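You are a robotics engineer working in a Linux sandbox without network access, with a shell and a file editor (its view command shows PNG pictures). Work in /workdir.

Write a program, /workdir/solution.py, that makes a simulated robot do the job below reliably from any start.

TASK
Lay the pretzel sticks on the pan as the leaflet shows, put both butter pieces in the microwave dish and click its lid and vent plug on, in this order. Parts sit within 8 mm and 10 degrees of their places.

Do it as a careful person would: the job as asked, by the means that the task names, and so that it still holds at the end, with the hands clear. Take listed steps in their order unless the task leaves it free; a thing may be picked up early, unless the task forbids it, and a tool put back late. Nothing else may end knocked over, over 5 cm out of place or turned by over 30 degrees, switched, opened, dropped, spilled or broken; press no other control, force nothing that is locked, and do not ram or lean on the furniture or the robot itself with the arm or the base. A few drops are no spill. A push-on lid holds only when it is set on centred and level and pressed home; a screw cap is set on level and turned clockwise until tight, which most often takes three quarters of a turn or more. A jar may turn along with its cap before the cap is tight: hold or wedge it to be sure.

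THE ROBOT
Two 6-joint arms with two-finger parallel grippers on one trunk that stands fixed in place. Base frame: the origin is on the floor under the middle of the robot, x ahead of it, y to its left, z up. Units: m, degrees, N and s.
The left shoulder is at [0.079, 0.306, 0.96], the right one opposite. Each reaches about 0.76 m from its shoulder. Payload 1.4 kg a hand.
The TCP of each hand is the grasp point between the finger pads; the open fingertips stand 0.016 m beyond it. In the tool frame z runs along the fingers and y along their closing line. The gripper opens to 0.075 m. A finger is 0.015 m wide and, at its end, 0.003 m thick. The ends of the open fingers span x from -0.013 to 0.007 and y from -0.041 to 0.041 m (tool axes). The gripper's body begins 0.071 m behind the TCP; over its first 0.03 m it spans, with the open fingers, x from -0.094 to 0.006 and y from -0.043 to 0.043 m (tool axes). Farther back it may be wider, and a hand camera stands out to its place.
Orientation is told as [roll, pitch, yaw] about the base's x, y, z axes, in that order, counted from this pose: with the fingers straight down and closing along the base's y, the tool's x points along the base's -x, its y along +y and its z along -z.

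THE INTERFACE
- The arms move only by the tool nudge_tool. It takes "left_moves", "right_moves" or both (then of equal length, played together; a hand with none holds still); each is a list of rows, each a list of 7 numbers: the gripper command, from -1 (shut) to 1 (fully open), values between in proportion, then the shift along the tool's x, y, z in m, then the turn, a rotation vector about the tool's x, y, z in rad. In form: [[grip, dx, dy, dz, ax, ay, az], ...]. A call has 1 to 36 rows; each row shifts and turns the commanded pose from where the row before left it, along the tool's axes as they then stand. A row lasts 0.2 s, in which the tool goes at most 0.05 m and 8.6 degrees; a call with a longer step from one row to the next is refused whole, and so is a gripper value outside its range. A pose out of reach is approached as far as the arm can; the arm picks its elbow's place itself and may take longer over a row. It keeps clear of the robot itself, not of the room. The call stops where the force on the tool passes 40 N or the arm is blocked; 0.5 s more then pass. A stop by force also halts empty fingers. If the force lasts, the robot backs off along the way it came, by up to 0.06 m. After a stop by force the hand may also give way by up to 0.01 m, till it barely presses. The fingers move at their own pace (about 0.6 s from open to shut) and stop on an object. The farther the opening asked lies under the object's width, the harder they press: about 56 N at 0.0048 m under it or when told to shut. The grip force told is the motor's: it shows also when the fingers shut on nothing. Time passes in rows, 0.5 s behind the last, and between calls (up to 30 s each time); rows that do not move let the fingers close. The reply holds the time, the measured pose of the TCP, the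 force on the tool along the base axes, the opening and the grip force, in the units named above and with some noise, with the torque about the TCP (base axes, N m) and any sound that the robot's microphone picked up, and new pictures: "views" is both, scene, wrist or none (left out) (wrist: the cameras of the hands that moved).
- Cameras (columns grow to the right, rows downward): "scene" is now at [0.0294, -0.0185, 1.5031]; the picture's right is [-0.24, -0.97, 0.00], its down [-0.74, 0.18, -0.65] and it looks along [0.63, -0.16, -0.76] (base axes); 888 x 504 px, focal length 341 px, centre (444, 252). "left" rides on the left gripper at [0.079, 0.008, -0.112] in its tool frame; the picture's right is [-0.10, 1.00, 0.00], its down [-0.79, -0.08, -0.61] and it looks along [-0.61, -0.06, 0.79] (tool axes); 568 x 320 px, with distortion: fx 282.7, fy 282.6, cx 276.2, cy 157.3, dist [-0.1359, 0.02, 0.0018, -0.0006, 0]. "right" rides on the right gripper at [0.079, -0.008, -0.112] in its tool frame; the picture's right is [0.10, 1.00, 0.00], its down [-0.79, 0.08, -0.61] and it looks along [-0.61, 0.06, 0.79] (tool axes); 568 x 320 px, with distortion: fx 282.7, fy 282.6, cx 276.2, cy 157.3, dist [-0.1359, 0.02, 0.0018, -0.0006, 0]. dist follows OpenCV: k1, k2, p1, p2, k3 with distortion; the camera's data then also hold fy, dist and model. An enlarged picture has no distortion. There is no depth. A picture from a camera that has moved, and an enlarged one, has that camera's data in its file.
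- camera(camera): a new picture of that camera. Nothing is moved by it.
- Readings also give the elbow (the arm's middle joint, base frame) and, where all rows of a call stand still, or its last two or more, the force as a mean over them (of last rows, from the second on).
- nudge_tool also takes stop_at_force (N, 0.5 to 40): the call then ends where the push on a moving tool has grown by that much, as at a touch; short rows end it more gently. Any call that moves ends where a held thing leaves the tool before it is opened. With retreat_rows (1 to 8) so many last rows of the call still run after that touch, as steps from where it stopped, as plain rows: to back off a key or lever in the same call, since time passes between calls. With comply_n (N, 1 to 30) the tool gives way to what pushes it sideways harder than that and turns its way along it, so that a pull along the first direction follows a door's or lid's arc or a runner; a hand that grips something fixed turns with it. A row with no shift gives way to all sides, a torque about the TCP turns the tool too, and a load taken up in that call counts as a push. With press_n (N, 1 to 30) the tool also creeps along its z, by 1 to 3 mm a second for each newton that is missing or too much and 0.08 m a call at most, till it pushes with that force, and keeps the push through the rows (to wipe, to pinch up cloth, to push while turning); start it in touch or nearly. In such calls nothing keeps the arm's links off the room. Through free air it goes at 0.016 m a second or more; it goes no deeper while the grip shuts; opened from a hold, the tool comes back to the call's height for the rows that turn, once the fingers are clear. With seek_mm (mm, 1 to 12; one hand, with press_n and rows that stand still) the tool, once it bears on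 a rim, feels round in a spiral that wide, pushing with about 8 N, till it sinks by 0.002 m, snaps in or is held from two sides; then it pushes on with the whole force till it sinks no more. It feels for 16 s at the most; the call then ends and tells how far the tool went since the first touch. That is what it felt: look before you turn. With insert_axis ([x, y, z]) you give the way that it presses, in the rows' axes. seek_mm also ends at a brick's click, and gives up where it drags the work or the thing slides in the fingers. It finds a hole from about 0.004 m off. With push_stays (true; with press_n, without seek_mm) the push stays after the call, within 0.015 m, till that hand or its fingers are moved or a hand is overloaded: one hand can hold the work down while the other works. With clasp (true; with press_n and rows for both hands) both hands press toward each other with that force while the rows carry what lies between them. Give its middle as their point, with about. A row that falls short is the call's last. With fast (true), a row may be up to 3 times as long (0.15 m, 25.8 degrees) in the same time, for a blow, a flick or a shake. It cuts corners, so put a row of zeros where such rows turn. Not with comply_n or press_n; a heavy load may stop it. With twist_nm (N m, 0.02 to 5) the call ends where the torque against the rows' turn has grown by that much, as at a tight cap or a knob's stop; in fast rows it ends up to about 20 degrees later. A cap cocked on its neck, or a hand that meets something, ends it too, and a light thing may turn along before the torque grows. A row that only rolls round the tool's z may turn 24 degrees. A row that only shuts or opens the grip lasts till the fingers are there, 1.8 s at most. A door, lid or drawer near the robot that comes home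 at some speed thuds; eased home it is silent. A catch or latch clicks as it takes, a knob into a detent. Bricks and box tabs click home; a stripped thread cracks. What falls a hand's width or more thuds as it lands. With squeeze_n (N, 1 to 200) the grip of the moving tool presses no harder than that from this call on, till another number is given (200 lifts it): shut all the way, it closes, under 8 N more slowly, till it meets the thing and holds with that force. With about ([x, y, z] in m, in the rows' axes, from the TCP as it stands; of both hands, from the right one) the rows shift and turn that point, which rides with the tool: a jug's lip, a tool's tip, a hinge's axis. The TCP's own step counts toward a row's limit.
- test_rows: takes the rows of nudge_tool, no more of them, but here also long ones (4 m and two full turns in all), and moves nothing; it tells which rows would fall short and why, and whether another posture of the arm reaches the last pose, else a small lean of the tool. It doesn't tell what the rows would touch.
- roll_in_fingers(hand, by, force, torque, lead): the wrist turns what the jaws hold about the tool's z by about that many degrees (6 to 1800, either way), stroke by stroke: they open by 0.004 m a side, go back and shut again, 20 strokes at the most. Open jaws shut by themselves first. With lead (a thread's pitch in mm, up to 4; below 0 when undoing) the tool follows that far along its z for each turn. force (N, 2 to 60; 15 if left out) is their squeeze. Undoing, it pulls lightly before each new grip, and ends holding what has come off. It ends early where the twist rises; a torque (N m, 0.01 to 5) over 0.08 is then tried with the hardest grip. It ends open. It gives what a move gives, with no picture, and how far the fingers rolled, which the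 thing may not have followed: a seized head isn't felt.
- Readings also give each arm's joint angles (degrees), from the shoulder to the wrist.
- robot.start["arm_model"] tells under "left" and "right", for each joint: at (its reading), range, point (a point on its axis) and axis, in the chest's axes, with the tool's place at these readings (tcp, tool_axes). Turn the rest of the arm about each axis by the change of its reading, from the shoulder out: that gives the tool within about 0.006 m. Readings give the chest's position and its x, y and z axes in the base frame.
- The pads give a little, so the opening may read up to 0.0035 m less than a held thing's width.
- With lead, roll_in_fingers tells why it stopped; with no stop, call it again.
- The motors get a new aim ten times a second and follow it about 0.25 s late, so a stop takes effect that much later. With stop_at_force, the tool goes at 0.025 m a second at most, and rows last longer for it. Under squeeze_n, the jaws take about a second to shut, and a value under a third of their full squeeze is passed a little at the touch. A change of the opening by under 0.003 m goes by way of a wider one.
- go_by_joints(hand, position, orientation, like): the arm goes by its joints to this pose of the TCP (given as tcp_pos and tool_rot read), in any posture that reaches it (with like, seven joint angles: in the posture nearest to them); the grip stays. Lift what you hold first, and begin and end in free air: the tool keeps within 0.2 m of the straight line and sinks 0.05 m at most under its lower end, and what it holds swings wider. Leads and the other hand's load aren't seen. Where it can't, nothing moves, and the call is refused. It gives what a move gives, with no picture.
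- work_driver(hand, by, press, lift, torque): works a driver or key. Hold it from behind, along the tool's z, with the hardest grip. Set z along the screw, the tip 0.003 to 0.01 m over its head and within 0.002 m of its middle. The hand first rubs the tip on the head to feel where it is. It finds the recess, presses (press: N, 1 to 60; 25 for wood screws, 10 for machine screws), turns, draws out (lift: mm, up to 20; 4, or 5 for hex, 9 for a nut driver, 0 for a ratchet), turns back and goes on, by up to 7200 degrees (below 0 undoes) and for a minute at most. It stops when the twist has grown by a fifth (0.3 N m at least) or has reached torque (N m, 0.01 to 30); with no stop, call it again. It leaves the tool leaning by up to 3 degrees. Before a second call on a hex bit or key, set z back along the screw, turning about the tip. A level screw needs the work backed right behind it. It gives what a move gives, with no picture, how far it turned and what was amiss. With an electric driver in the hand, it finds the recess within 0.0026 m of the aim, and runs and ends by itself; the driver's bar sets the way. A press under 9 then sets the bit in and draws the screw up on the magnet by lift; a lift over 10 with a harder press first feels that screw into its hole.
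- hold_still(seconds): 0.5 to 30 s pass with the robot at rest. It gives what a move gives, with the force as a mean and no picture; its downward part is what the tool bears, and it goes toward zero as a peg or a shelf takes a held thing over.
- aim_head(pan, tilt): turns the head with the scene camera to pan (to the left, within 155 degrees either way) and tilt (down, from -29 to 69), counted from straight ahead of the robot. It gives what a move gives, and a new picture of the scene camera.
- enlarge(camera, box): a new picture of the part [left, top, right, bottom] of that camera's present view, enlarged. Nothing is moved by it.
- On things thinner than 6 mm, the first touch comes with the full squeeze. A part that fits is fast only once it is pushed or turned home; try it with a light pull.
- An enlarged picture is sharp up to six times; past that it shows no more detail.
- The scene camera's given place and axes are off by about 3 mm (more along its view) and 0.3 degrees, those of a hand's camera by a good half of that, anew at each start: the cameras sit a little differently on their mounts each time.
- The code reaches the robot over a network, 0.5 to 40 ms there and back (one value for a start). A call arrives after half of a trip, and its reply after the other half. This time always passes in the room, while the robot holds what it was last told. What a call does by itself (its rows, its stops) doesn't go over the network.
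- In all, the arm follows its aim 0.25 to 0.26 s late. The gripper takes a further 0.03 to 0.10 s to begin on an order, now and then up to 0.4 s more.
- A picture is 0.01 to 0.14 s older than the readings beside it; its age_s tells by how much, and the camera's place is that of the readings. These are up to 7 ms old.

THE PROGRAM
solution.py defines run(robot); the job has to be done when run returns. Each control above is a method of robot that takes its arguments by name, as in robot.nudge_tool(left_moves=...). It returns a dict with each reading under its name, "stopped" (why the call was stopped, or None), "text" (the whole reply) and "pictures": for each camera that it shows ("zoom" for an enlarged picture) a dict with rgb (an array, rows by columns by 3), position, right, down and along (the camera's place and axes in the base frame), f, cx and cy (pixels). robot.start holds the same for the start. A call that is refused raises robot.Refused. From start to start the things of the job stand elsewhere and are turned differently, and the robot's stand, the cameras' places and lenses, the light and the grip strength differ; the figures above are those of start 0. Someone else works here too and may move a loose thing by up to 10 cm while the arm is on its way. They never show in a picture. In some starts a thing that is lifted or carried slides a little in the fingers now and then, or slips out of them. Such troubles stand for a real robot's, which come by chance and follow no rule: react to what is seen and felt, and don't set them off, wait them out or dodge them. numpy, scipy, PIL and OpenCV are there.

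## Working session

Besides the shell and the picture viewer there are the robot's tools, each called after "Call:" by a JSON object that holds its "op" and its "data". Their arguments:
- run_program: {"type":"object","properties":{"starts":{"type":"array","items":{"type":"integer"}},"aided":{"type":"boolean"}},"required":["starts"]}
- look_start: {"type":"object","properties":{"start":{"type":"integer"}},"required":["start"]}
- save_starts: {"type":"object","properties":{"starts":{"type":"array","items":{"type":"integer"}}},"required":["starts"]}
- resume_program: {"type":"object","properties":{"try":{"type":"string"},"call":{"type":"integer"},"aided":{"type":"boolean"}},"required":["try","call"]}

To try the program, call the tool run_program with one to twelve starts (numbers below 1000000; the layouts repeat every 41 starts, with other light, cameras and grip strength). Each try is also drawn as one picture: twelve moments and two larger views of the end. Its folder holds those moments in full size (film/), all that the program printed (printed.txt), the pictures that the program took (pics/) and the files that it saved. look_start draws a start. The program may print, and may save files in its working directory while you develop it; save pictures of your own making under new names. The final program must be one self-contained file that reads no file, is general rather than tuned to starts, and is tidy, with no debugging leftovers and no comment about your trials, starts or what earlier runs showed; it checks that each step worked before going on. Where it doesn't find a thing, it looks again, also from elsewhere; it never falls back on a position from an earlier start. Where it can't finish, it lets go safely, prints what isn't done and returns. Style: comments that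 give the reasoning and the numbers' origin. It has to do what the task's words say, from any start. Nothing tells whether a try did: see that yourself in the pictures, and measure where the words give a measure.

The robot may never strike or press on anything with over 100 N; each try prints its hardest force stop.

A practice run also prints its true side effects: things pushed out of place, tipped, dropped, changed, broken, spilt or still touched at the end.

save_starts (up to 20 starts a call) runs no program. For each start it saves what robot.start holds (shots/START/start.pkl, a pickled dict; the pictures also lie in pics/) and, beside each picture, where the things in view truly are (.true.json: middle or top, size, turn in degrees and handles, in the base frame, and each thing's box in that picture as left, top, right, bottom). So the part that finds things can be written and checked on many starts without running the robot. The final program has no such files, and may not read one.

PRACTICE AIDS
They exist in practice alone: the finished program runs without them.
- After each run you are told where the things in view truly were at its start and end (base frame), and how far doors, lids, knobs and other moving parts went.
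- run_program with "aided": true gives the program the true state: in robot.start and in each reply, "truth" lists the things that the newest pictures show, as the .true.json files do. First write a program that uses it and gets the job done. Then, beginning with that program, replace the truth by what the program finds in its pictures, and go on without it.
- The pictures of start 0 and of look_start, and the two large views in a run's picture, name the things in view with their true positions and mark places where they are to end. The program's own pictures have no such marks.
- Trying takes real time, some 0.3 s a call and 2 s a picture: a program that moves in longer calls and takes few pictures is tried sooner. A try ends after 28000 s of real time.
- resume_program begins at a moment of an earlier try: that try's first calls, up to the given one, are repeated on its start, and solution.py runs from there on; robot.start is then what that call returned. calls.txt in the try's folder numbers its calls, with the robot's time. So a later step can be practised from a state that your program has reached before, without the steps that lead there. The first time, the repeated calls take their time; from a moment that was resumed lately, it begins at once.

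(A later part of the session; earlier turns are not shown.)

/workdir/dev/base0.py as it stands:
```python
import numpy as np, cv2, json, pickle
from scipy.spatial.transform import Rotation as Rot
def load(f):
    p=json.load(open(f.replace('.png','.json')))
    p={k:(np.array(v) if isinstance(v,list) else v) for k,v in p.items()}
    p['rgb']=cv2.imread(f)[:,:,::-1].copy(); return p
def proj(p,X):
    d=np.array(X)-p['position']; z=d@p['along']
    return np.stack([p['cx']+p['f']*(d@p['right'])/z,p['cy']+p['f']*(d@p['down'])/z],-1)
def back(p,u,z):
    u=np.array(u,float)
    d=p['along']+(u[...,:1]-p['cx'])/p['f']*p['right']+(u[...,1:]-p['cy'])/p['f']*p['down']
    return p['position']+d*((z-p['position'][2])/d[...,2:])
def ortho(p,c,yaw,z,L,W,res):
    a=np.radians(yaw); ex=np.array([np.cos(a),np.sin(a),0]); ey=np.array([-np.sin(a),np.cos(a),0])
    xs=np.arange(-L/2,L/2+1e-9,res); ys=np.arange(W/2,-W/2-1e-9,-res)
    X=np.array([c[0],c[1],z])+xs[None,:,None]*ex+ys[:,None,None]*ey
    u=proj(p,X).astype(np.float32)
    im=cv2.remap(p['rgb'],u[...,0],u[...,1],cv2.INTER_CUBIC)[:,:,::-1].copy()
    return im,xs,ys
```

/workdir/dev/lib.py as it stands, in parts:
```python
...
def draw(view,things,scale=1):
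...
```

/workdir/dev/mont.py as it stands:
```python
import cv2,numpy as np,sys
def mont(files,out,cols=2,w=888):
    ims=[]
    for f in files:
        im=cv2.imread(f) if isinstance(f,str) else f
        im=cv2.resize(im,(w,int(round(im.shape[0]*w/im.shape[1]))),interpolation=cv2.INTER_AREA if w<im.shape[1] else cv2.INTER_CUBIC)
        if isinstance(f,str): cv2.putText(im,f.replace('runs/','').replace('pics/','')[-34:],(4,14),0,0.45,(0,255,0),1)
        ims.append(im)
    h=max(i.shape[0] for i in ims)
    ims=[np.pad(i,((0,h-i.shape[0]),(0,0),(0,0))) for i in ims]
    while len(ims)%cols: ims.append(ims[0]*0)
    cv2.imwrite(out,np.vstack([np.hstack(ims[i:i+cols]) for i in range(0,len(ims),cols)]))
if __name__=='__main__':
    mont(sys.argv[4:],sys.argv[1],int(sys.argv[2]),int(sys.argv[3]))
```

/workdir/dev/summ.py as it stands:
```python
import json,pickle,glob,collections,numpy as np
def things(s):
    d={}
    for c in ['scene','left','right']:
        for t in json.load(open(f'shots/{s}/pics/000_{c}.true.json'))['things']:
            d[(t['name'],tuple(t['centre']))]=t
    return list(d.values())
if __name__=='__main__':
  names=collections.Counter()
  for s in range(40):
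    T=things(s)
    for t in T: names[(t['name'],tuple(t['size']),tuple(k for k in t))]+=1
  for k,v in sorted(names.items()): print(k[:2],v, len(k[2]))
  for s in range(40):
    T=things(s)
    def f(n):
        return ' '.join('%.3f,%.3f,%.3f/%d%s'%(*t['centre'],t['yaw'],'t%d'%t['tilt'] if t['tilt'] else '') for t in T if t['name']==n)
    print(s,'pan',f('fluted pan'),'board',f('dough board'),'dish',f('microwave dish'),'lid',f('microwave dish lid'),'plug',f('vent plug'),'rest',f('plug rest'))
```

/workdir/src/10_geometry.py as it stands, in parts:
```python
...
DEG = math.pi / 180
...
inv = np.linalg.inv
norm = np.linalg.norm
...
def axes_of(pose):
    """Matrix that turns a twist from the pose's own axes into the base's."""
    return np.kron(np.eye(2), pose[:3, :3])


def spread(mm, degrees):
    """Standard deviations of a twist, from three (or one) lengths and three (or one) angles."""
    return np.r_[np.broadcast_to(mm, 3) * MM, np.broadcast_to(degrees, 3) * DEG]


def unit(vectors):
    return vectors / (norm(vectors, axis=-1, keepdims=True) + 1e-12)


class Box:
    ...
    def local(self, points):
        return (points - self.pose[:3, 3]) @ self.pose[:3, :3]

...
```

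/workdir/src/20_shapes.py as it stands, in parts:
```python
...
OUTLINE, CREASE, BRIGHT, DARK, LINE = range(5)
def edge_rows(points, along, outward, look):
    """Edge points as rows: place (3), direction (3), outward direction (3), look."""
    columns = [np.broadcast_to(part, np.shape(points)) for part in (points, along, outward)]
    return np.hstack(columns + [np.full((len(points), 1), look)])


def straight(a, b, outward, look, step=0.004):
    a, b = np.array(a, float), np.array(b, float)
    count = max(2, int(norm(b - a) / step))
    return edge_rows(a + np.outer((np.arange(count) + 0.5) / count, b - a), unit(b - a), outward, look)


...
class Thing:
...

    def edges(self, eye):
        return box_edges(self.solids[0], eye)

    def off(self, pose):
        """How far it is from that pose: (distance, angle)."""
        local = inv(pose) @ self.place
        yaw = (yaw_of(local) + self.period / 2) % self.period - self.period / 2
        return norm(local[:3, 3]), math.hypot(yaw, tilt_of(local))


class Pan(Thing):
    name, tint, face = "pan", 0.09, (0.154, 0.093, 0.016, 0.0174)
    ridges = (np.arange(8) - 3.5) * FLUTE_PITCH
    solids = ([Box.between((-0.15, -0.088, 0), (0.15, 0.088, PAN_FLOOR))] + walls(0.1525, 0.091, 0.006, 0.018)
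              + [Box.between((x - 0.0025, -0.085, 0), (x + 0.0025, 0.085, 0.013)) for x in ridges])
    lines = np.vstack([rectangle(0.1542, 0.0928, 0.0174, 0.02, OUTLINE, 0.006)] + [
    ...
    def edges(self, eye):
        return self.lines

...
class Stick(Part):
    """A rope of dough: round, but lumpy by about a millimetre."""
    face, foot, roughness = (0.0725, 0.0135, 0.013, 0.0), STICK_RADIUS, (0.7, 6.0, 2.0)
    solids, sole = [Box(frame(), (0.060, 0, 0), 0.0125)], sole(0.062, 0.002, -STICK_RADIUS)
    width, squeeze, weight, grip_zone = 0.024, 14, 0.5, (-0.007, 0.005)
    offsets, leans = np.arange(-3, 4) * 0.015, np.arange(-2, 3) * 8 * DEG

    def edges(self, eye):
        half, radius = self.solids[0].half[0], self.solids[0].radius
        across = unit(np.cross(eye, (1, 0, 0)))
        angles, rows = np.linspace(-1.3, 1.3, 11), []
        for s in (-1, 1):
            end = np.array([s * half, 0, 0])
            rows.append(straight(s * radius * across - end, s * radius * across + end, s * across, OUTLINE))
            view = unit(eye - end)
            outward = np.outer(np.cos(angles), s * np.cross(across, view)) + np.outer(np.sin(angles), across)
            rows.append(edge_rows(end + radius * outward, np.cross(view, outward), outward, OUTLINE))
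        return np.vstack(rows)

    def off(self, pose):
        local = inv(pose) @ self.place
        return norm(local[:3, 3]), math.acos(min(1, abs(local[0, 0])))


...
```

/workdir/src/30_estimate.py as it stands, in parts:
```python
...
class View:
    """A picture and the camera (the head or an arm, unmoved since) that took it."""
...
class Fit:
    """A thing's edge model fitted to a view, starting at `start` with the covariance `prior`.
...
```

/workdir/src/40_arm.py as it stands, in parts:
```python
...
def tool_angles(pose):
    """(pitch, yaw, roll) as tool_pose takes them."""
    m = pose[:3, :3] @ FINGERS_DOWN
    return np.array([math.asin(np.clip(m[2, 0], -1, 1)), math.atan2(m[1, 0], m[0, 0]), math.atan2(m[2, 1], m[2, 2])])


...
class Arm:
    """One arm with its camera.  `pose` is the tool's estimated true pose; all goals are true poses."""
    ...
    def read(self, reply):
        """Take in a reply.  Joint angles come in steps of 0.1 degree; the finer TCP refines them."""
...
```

View /tmp/m.png

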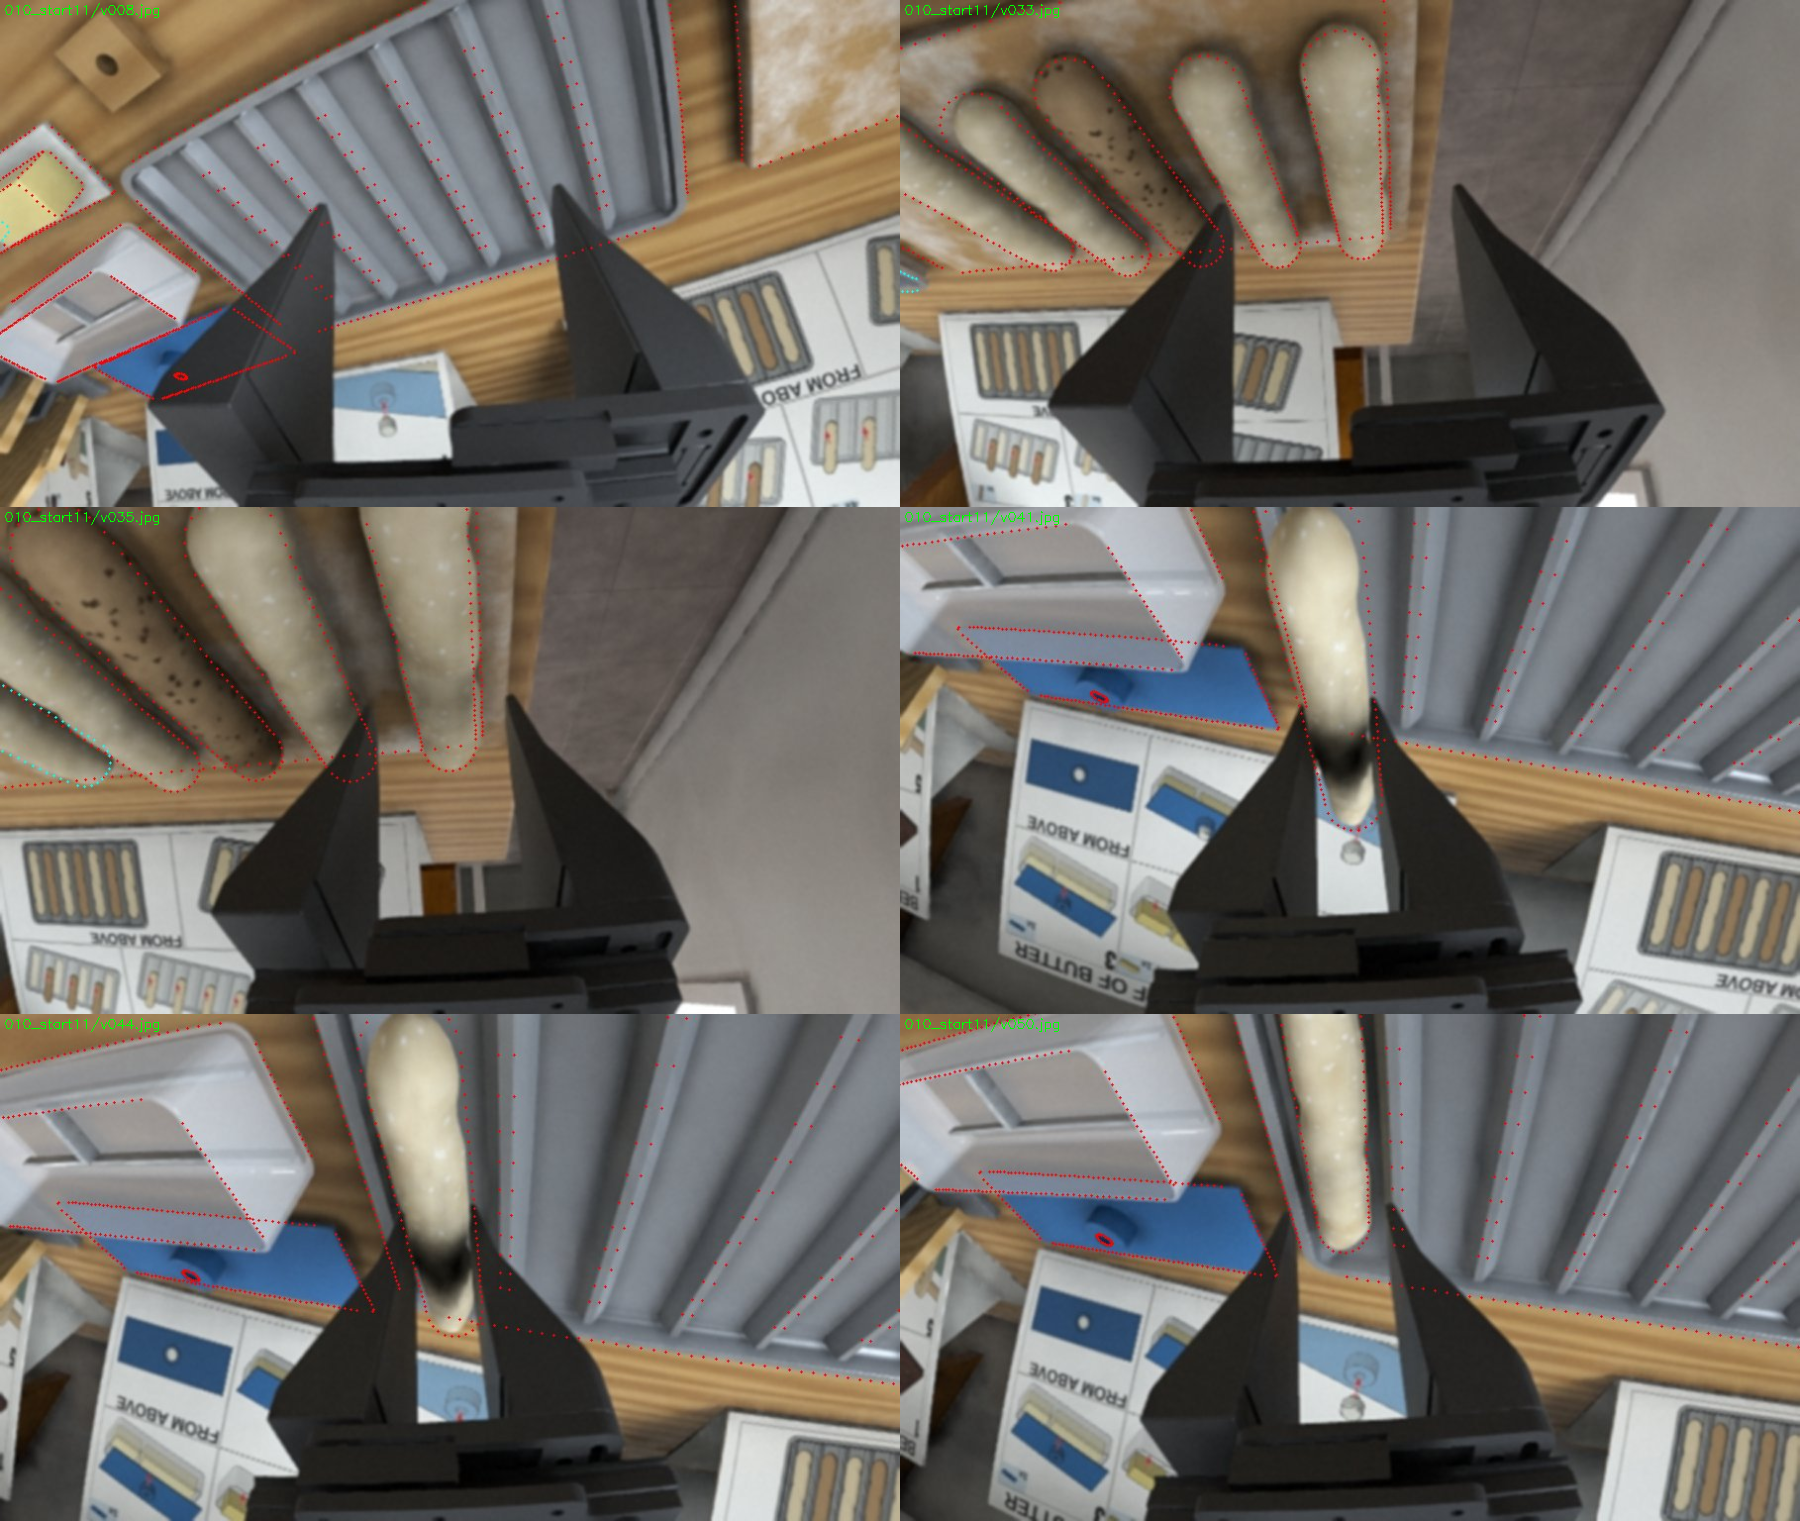

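```bash
cd /workdir && python3 - <<'E'
import pickle
R,V=pickle.load(open(f'/workdir/runs/010_start11/rec.pkl','rb'))
print([t for t in R[-9][3].get('truth',R[-8][3].get('truth')) if 'salted' in t['name']][:2])
print(R[37][3]['text'][-420:])
E
grep -h '!!' runs/010*/log.txt; cat runs/010_start11/printed.txt | tail -5
cat > dev/t4.py <<'E'
exec(open('/workdir/dev/lib.py').read())
from base0 import load,ortho
out=[]
for run,s in (('007_start14',14),('007_start8',8)):
  for f in ('004','005'):
    p=load(f'runs/{run}/pics/{f}_zoom.png')
    for t in true_things(s):
        if 'pretzel' in t['name']:
            im,xs,ys=ortho(p,t['centre'],t['yaw'],t['centre'][2],.176,.046,.0004)
            if (im.sum(2)==0).mean()<.01 and (s,t['centre']) not in [o[1] for o in out]: out.append((im,(s,t['centre'])))
mont([o[0] for o in out],'/tmp/m.png',3,441)
E
python3 dev/t4.py
```

```text
[{'name': 'salted pretzel stick', 'centre': [0.409, -0.185, 0.741], 'size': [0.145, 0.027, 0.023], 'yaw': -3.0, 'tilt': 0, 'foot_top_z': [0.729, 0.752]}, {'name': 'salted pretzel stick', 'centre': [0.414, 0.392, 0.751], 'size': [0.145, 0.027, 0.023], 'yaw': -1.0, 'tilt': 0, 'foot_top_z': [0.739, 0.762]}]
ight_mean force: [-0.51, 1.7, -0.8]
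right_wrist_torque: [-0.06, 0.01, 0.02]
right_finger_gap: 0.075
right_gripper_force: 0.1
right_joint angles: [-54.8, -6.1, 0.0, 110.7, 65.0, 85.7, -29.2]
right_elbow: [0.0549, -0.2931, 1.2221]
left joints allow a turn about the tool's z of: [90.0, -150.0]
chest position: [-0.0, 0.0, 0.9602]
chest axes: [[1.0, 0.0, 0.0], [0.0, 1.0, 0.0], [0.0, 0.0, 1.0]]
head pan, tilt: [-0.1, 58.0]
Setback: the fingers missed the salted stick
Setback: the fingers missed the salted stick
Setback: the fingers missed the salted stick
```

View /tmp/m.png

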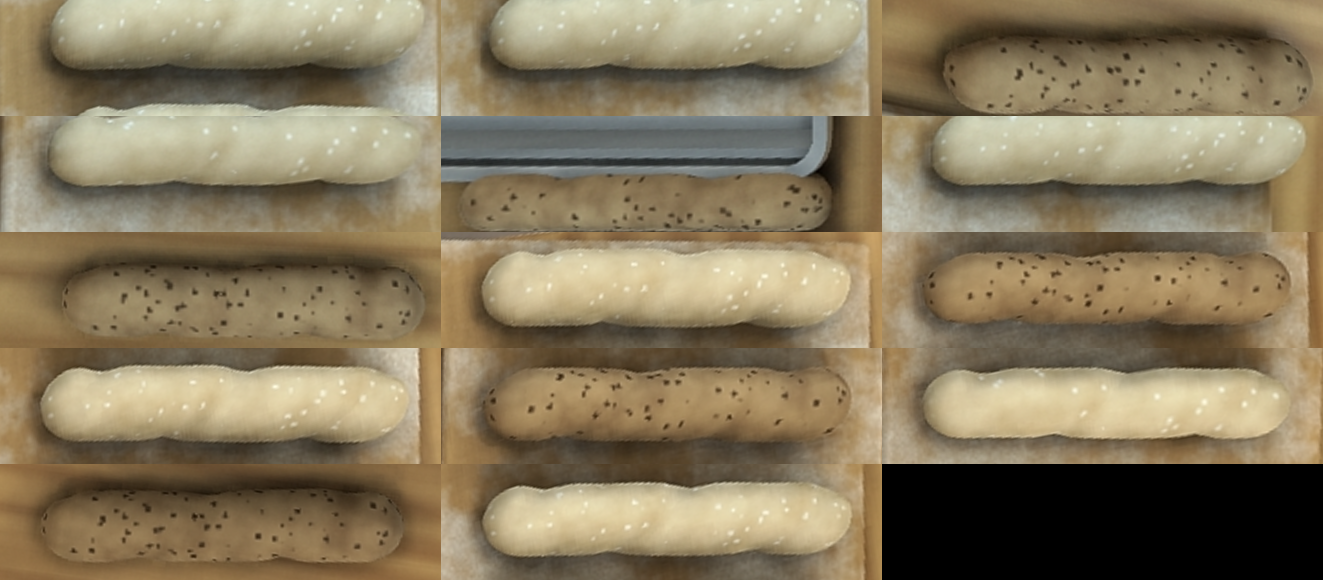

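```bash
cd /workdir && python3 - <<'E'
p='src/20_shapes.py'; s=open(p).read()
a=s.index("    def edges(self, eye):\n        half, radius = self.solids[0]"); b=s.index("    def off(self, pose):\n        local = inv(pose) @ self.place\n        return norm(local[:3, 3]), math.acos")
s=s[:a]+'''    def edges(self, eye):
        # Scaled by its semi-axes, it is a capsule of radius 1.
        scale = np.array([0.0125, 0.013, 0.0112])
        eye = eye / scale
        across = unit(np.cross(eye, (1, 0, 0)))
        angles, rows = np.linspace(-1.3, 1.3, 11), []
        for s in (-1, 1):
            end = np.array([s * 0.06, 0, 0]) / scale
            rows.append(straight(s * across - end, s * across + end, s * across, OUTLINE, 0.32))
            view = unit(eye - end)
            outward = np.outer(np.cos(angles), s * np.cross(across, view)) + np.outer(np.sin(angles), across)
            rows.append(edge_rows(end + outward, np.cross(view, outward), outward, OUTLINE))
        return np.vstack(rows) * np.r_[np.tile(scale, 3), 1]

'''+s[b:]
s=s.replace('"""A rope of dough: round, but lumpy by about a millimetre."""','"""A rope of dough, 27 mm wide and 23 mm high, with a shallow spiral groove."""')
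open(p,'w').write(s)
E
cat >> dev/lib.py <<'E'
from base0 import load
class Cam:
    def __init__(s,d): s.d=d; s.cast=d['cast']; s.gap=d['gap']; s.pose=d['tool']
    def eye(s,g): return s.d['eye']
    blinds=Arm.blinds
def past(run,n):
    """a recorded hand view with the things as then estimated"""
    R,V=pickle.load(open(f'runs/{run}/rec.pkl','rb')); d=[v for v in V if v['n']==n][-1]
    f=[f for f in glob.glob(f'runs/{run}/pics/{n:03d}_*.png')][0]
    T=[]
    for k,p,h in d['things']: t=globals()[k](p); t.was_held=h; T.append(t)
    return View(load(f),Cam(d)),T
def mmdeg(t): return np.round(t/spread(1,1),1)
E
cat > dev/t5.py <<'E'
exec(open('/workdir/dev/lib.py').read())
out=[]
for run in ('010_start11','010_start0'):
  R,V=pickle.load(open(f'runs/{run}/rec.pkl','rb'))
  for n in [v['n'] for v in V if any(h for _,_,h in v['things'])]:
    v,T=past(run,n); t=[t for t in T if t.was_held][0]; tool=v.camera.pose
    A=axes_of(tool)*spread((8,2,8),(0,12,2))
    for _ in range(3): f=Fit(v,t,t.pose,A@A.T); t.pose=f.pose
    L=inv(tool)@t.pose; ax=L[:3,0]*np.sign(-L[0,0])
    print(run,n,'q%.2f'%f.quality,L[:3,3]*1e3,'rel pitch %.0f'%(math.asin(ax[2])/DEG),'tool pitch %.0f'%(tool_angles(tool)[0]/DEG),'z at x=0: %.1f'%((L[2,3]-L[0,3]*ax[2]/ax[0])*1e3))
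    out.append(draw(v,[t],1.5)[:400,250:650])
mont(out,'/tmp/m.png',5,360)
E
python3 dev/t5.py; grep -E 'TAKE' runs/010_start*/log.txt | cut -c1-150
```

```text
010_start11 41 q0.24 [-4.607  2.461 10.293] rel pitch 20 tool pitch 24 z at x=0: 8.6
runs/010_start0/log.txt:TAKE 31 salted stick (0.384 -0.074 0.736 y97 t0) right cost 8.6 grasp (-0.004 0.000 0.010 p10 y0 r0) to pan (-0.123 0.000 0.01
runs/010_start0/log.txt:TAKE 48 salted stick (0.467 0.412 0.751 y14 t2) left cost 12.5 grasp (-0.022 0.000 0.009 p35 y0 r0) to pan (-0.041 0.000 0.014
runs/010_start0/log.txt:TAKE 71 salted stick (0.540 0.355 0.751 y-0 t0) left cost 13.0 grasp (-0.022 0.000 0.009 p35 y0 r0) to pan (-0.041 0.000 0.014
runs/010_start0/log.txt:TAKE 96 salted stick (0.542 -0.156 0.750 y178 t0) right cost 16.5 grasp (0.040 0.000 0.010 p20 y0 r0) to pan (-0.041 0.000 0.0
runs/010_start0/log.txt:TAKE 108 salted stick (0.547 -0.151 0.746 y-1 t3) right cost 23.4 grasp (0.026 0.000 0.010 p15 y0 r0) to pan (-0.041 0.000 0.0
runs/010_start11/log.txt:TAKE 31 salted stick (0.412 0.436 0.751 y-2 t0) left cost 11.8 grasp (-0.006 0.000 0.010 p25 y0 r0) to pan (-0.123 0.000 0.01
runs/010_start11/log.txt:TAKE 53 salted stick (0.412 0.295 0.750 y1 t0) left cost 12.6 grasp (-0.006 0.000 0.009 p30 y0 r0) to pan (-0.123 0.000 0.014
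runs/010_start11/log.txt:TAKE 78 salted stick (0.399 0.241 0.750 y7 t0) left cost 12.9 grasp (-0.006 0.000 0.009 p30 y0 r0) to pan (-0.123 0.000 0.014
runs/010_start11/log.txt:TAKE 92 salted stick (0.399 0.241 0.750 y7 t0) left cost 12.9 grasp (-0.006 0.000 0.009 p30 y0 r0) to pan (-0.123 0.000 0.014
runs/010_start11/log.txt:TAKE 103 salted stick (0.399 0.241 0.750 y7 t0) left cost 12.9 grasp (-0.006 0.000 0.009 p30 y0 r0) to pan (-0.123 0.000 0.01Traceback (most recent call last):
  File "/workdir/dev/t5.py", line 6, in <module>
    v,T=past(run,n); t=[t for t in T if t.was_held][0]; tool=v.camera.pose
        ~~~~^^^^^^^
  File "<string>", line 30, in past
IndexError: list index out of range
```

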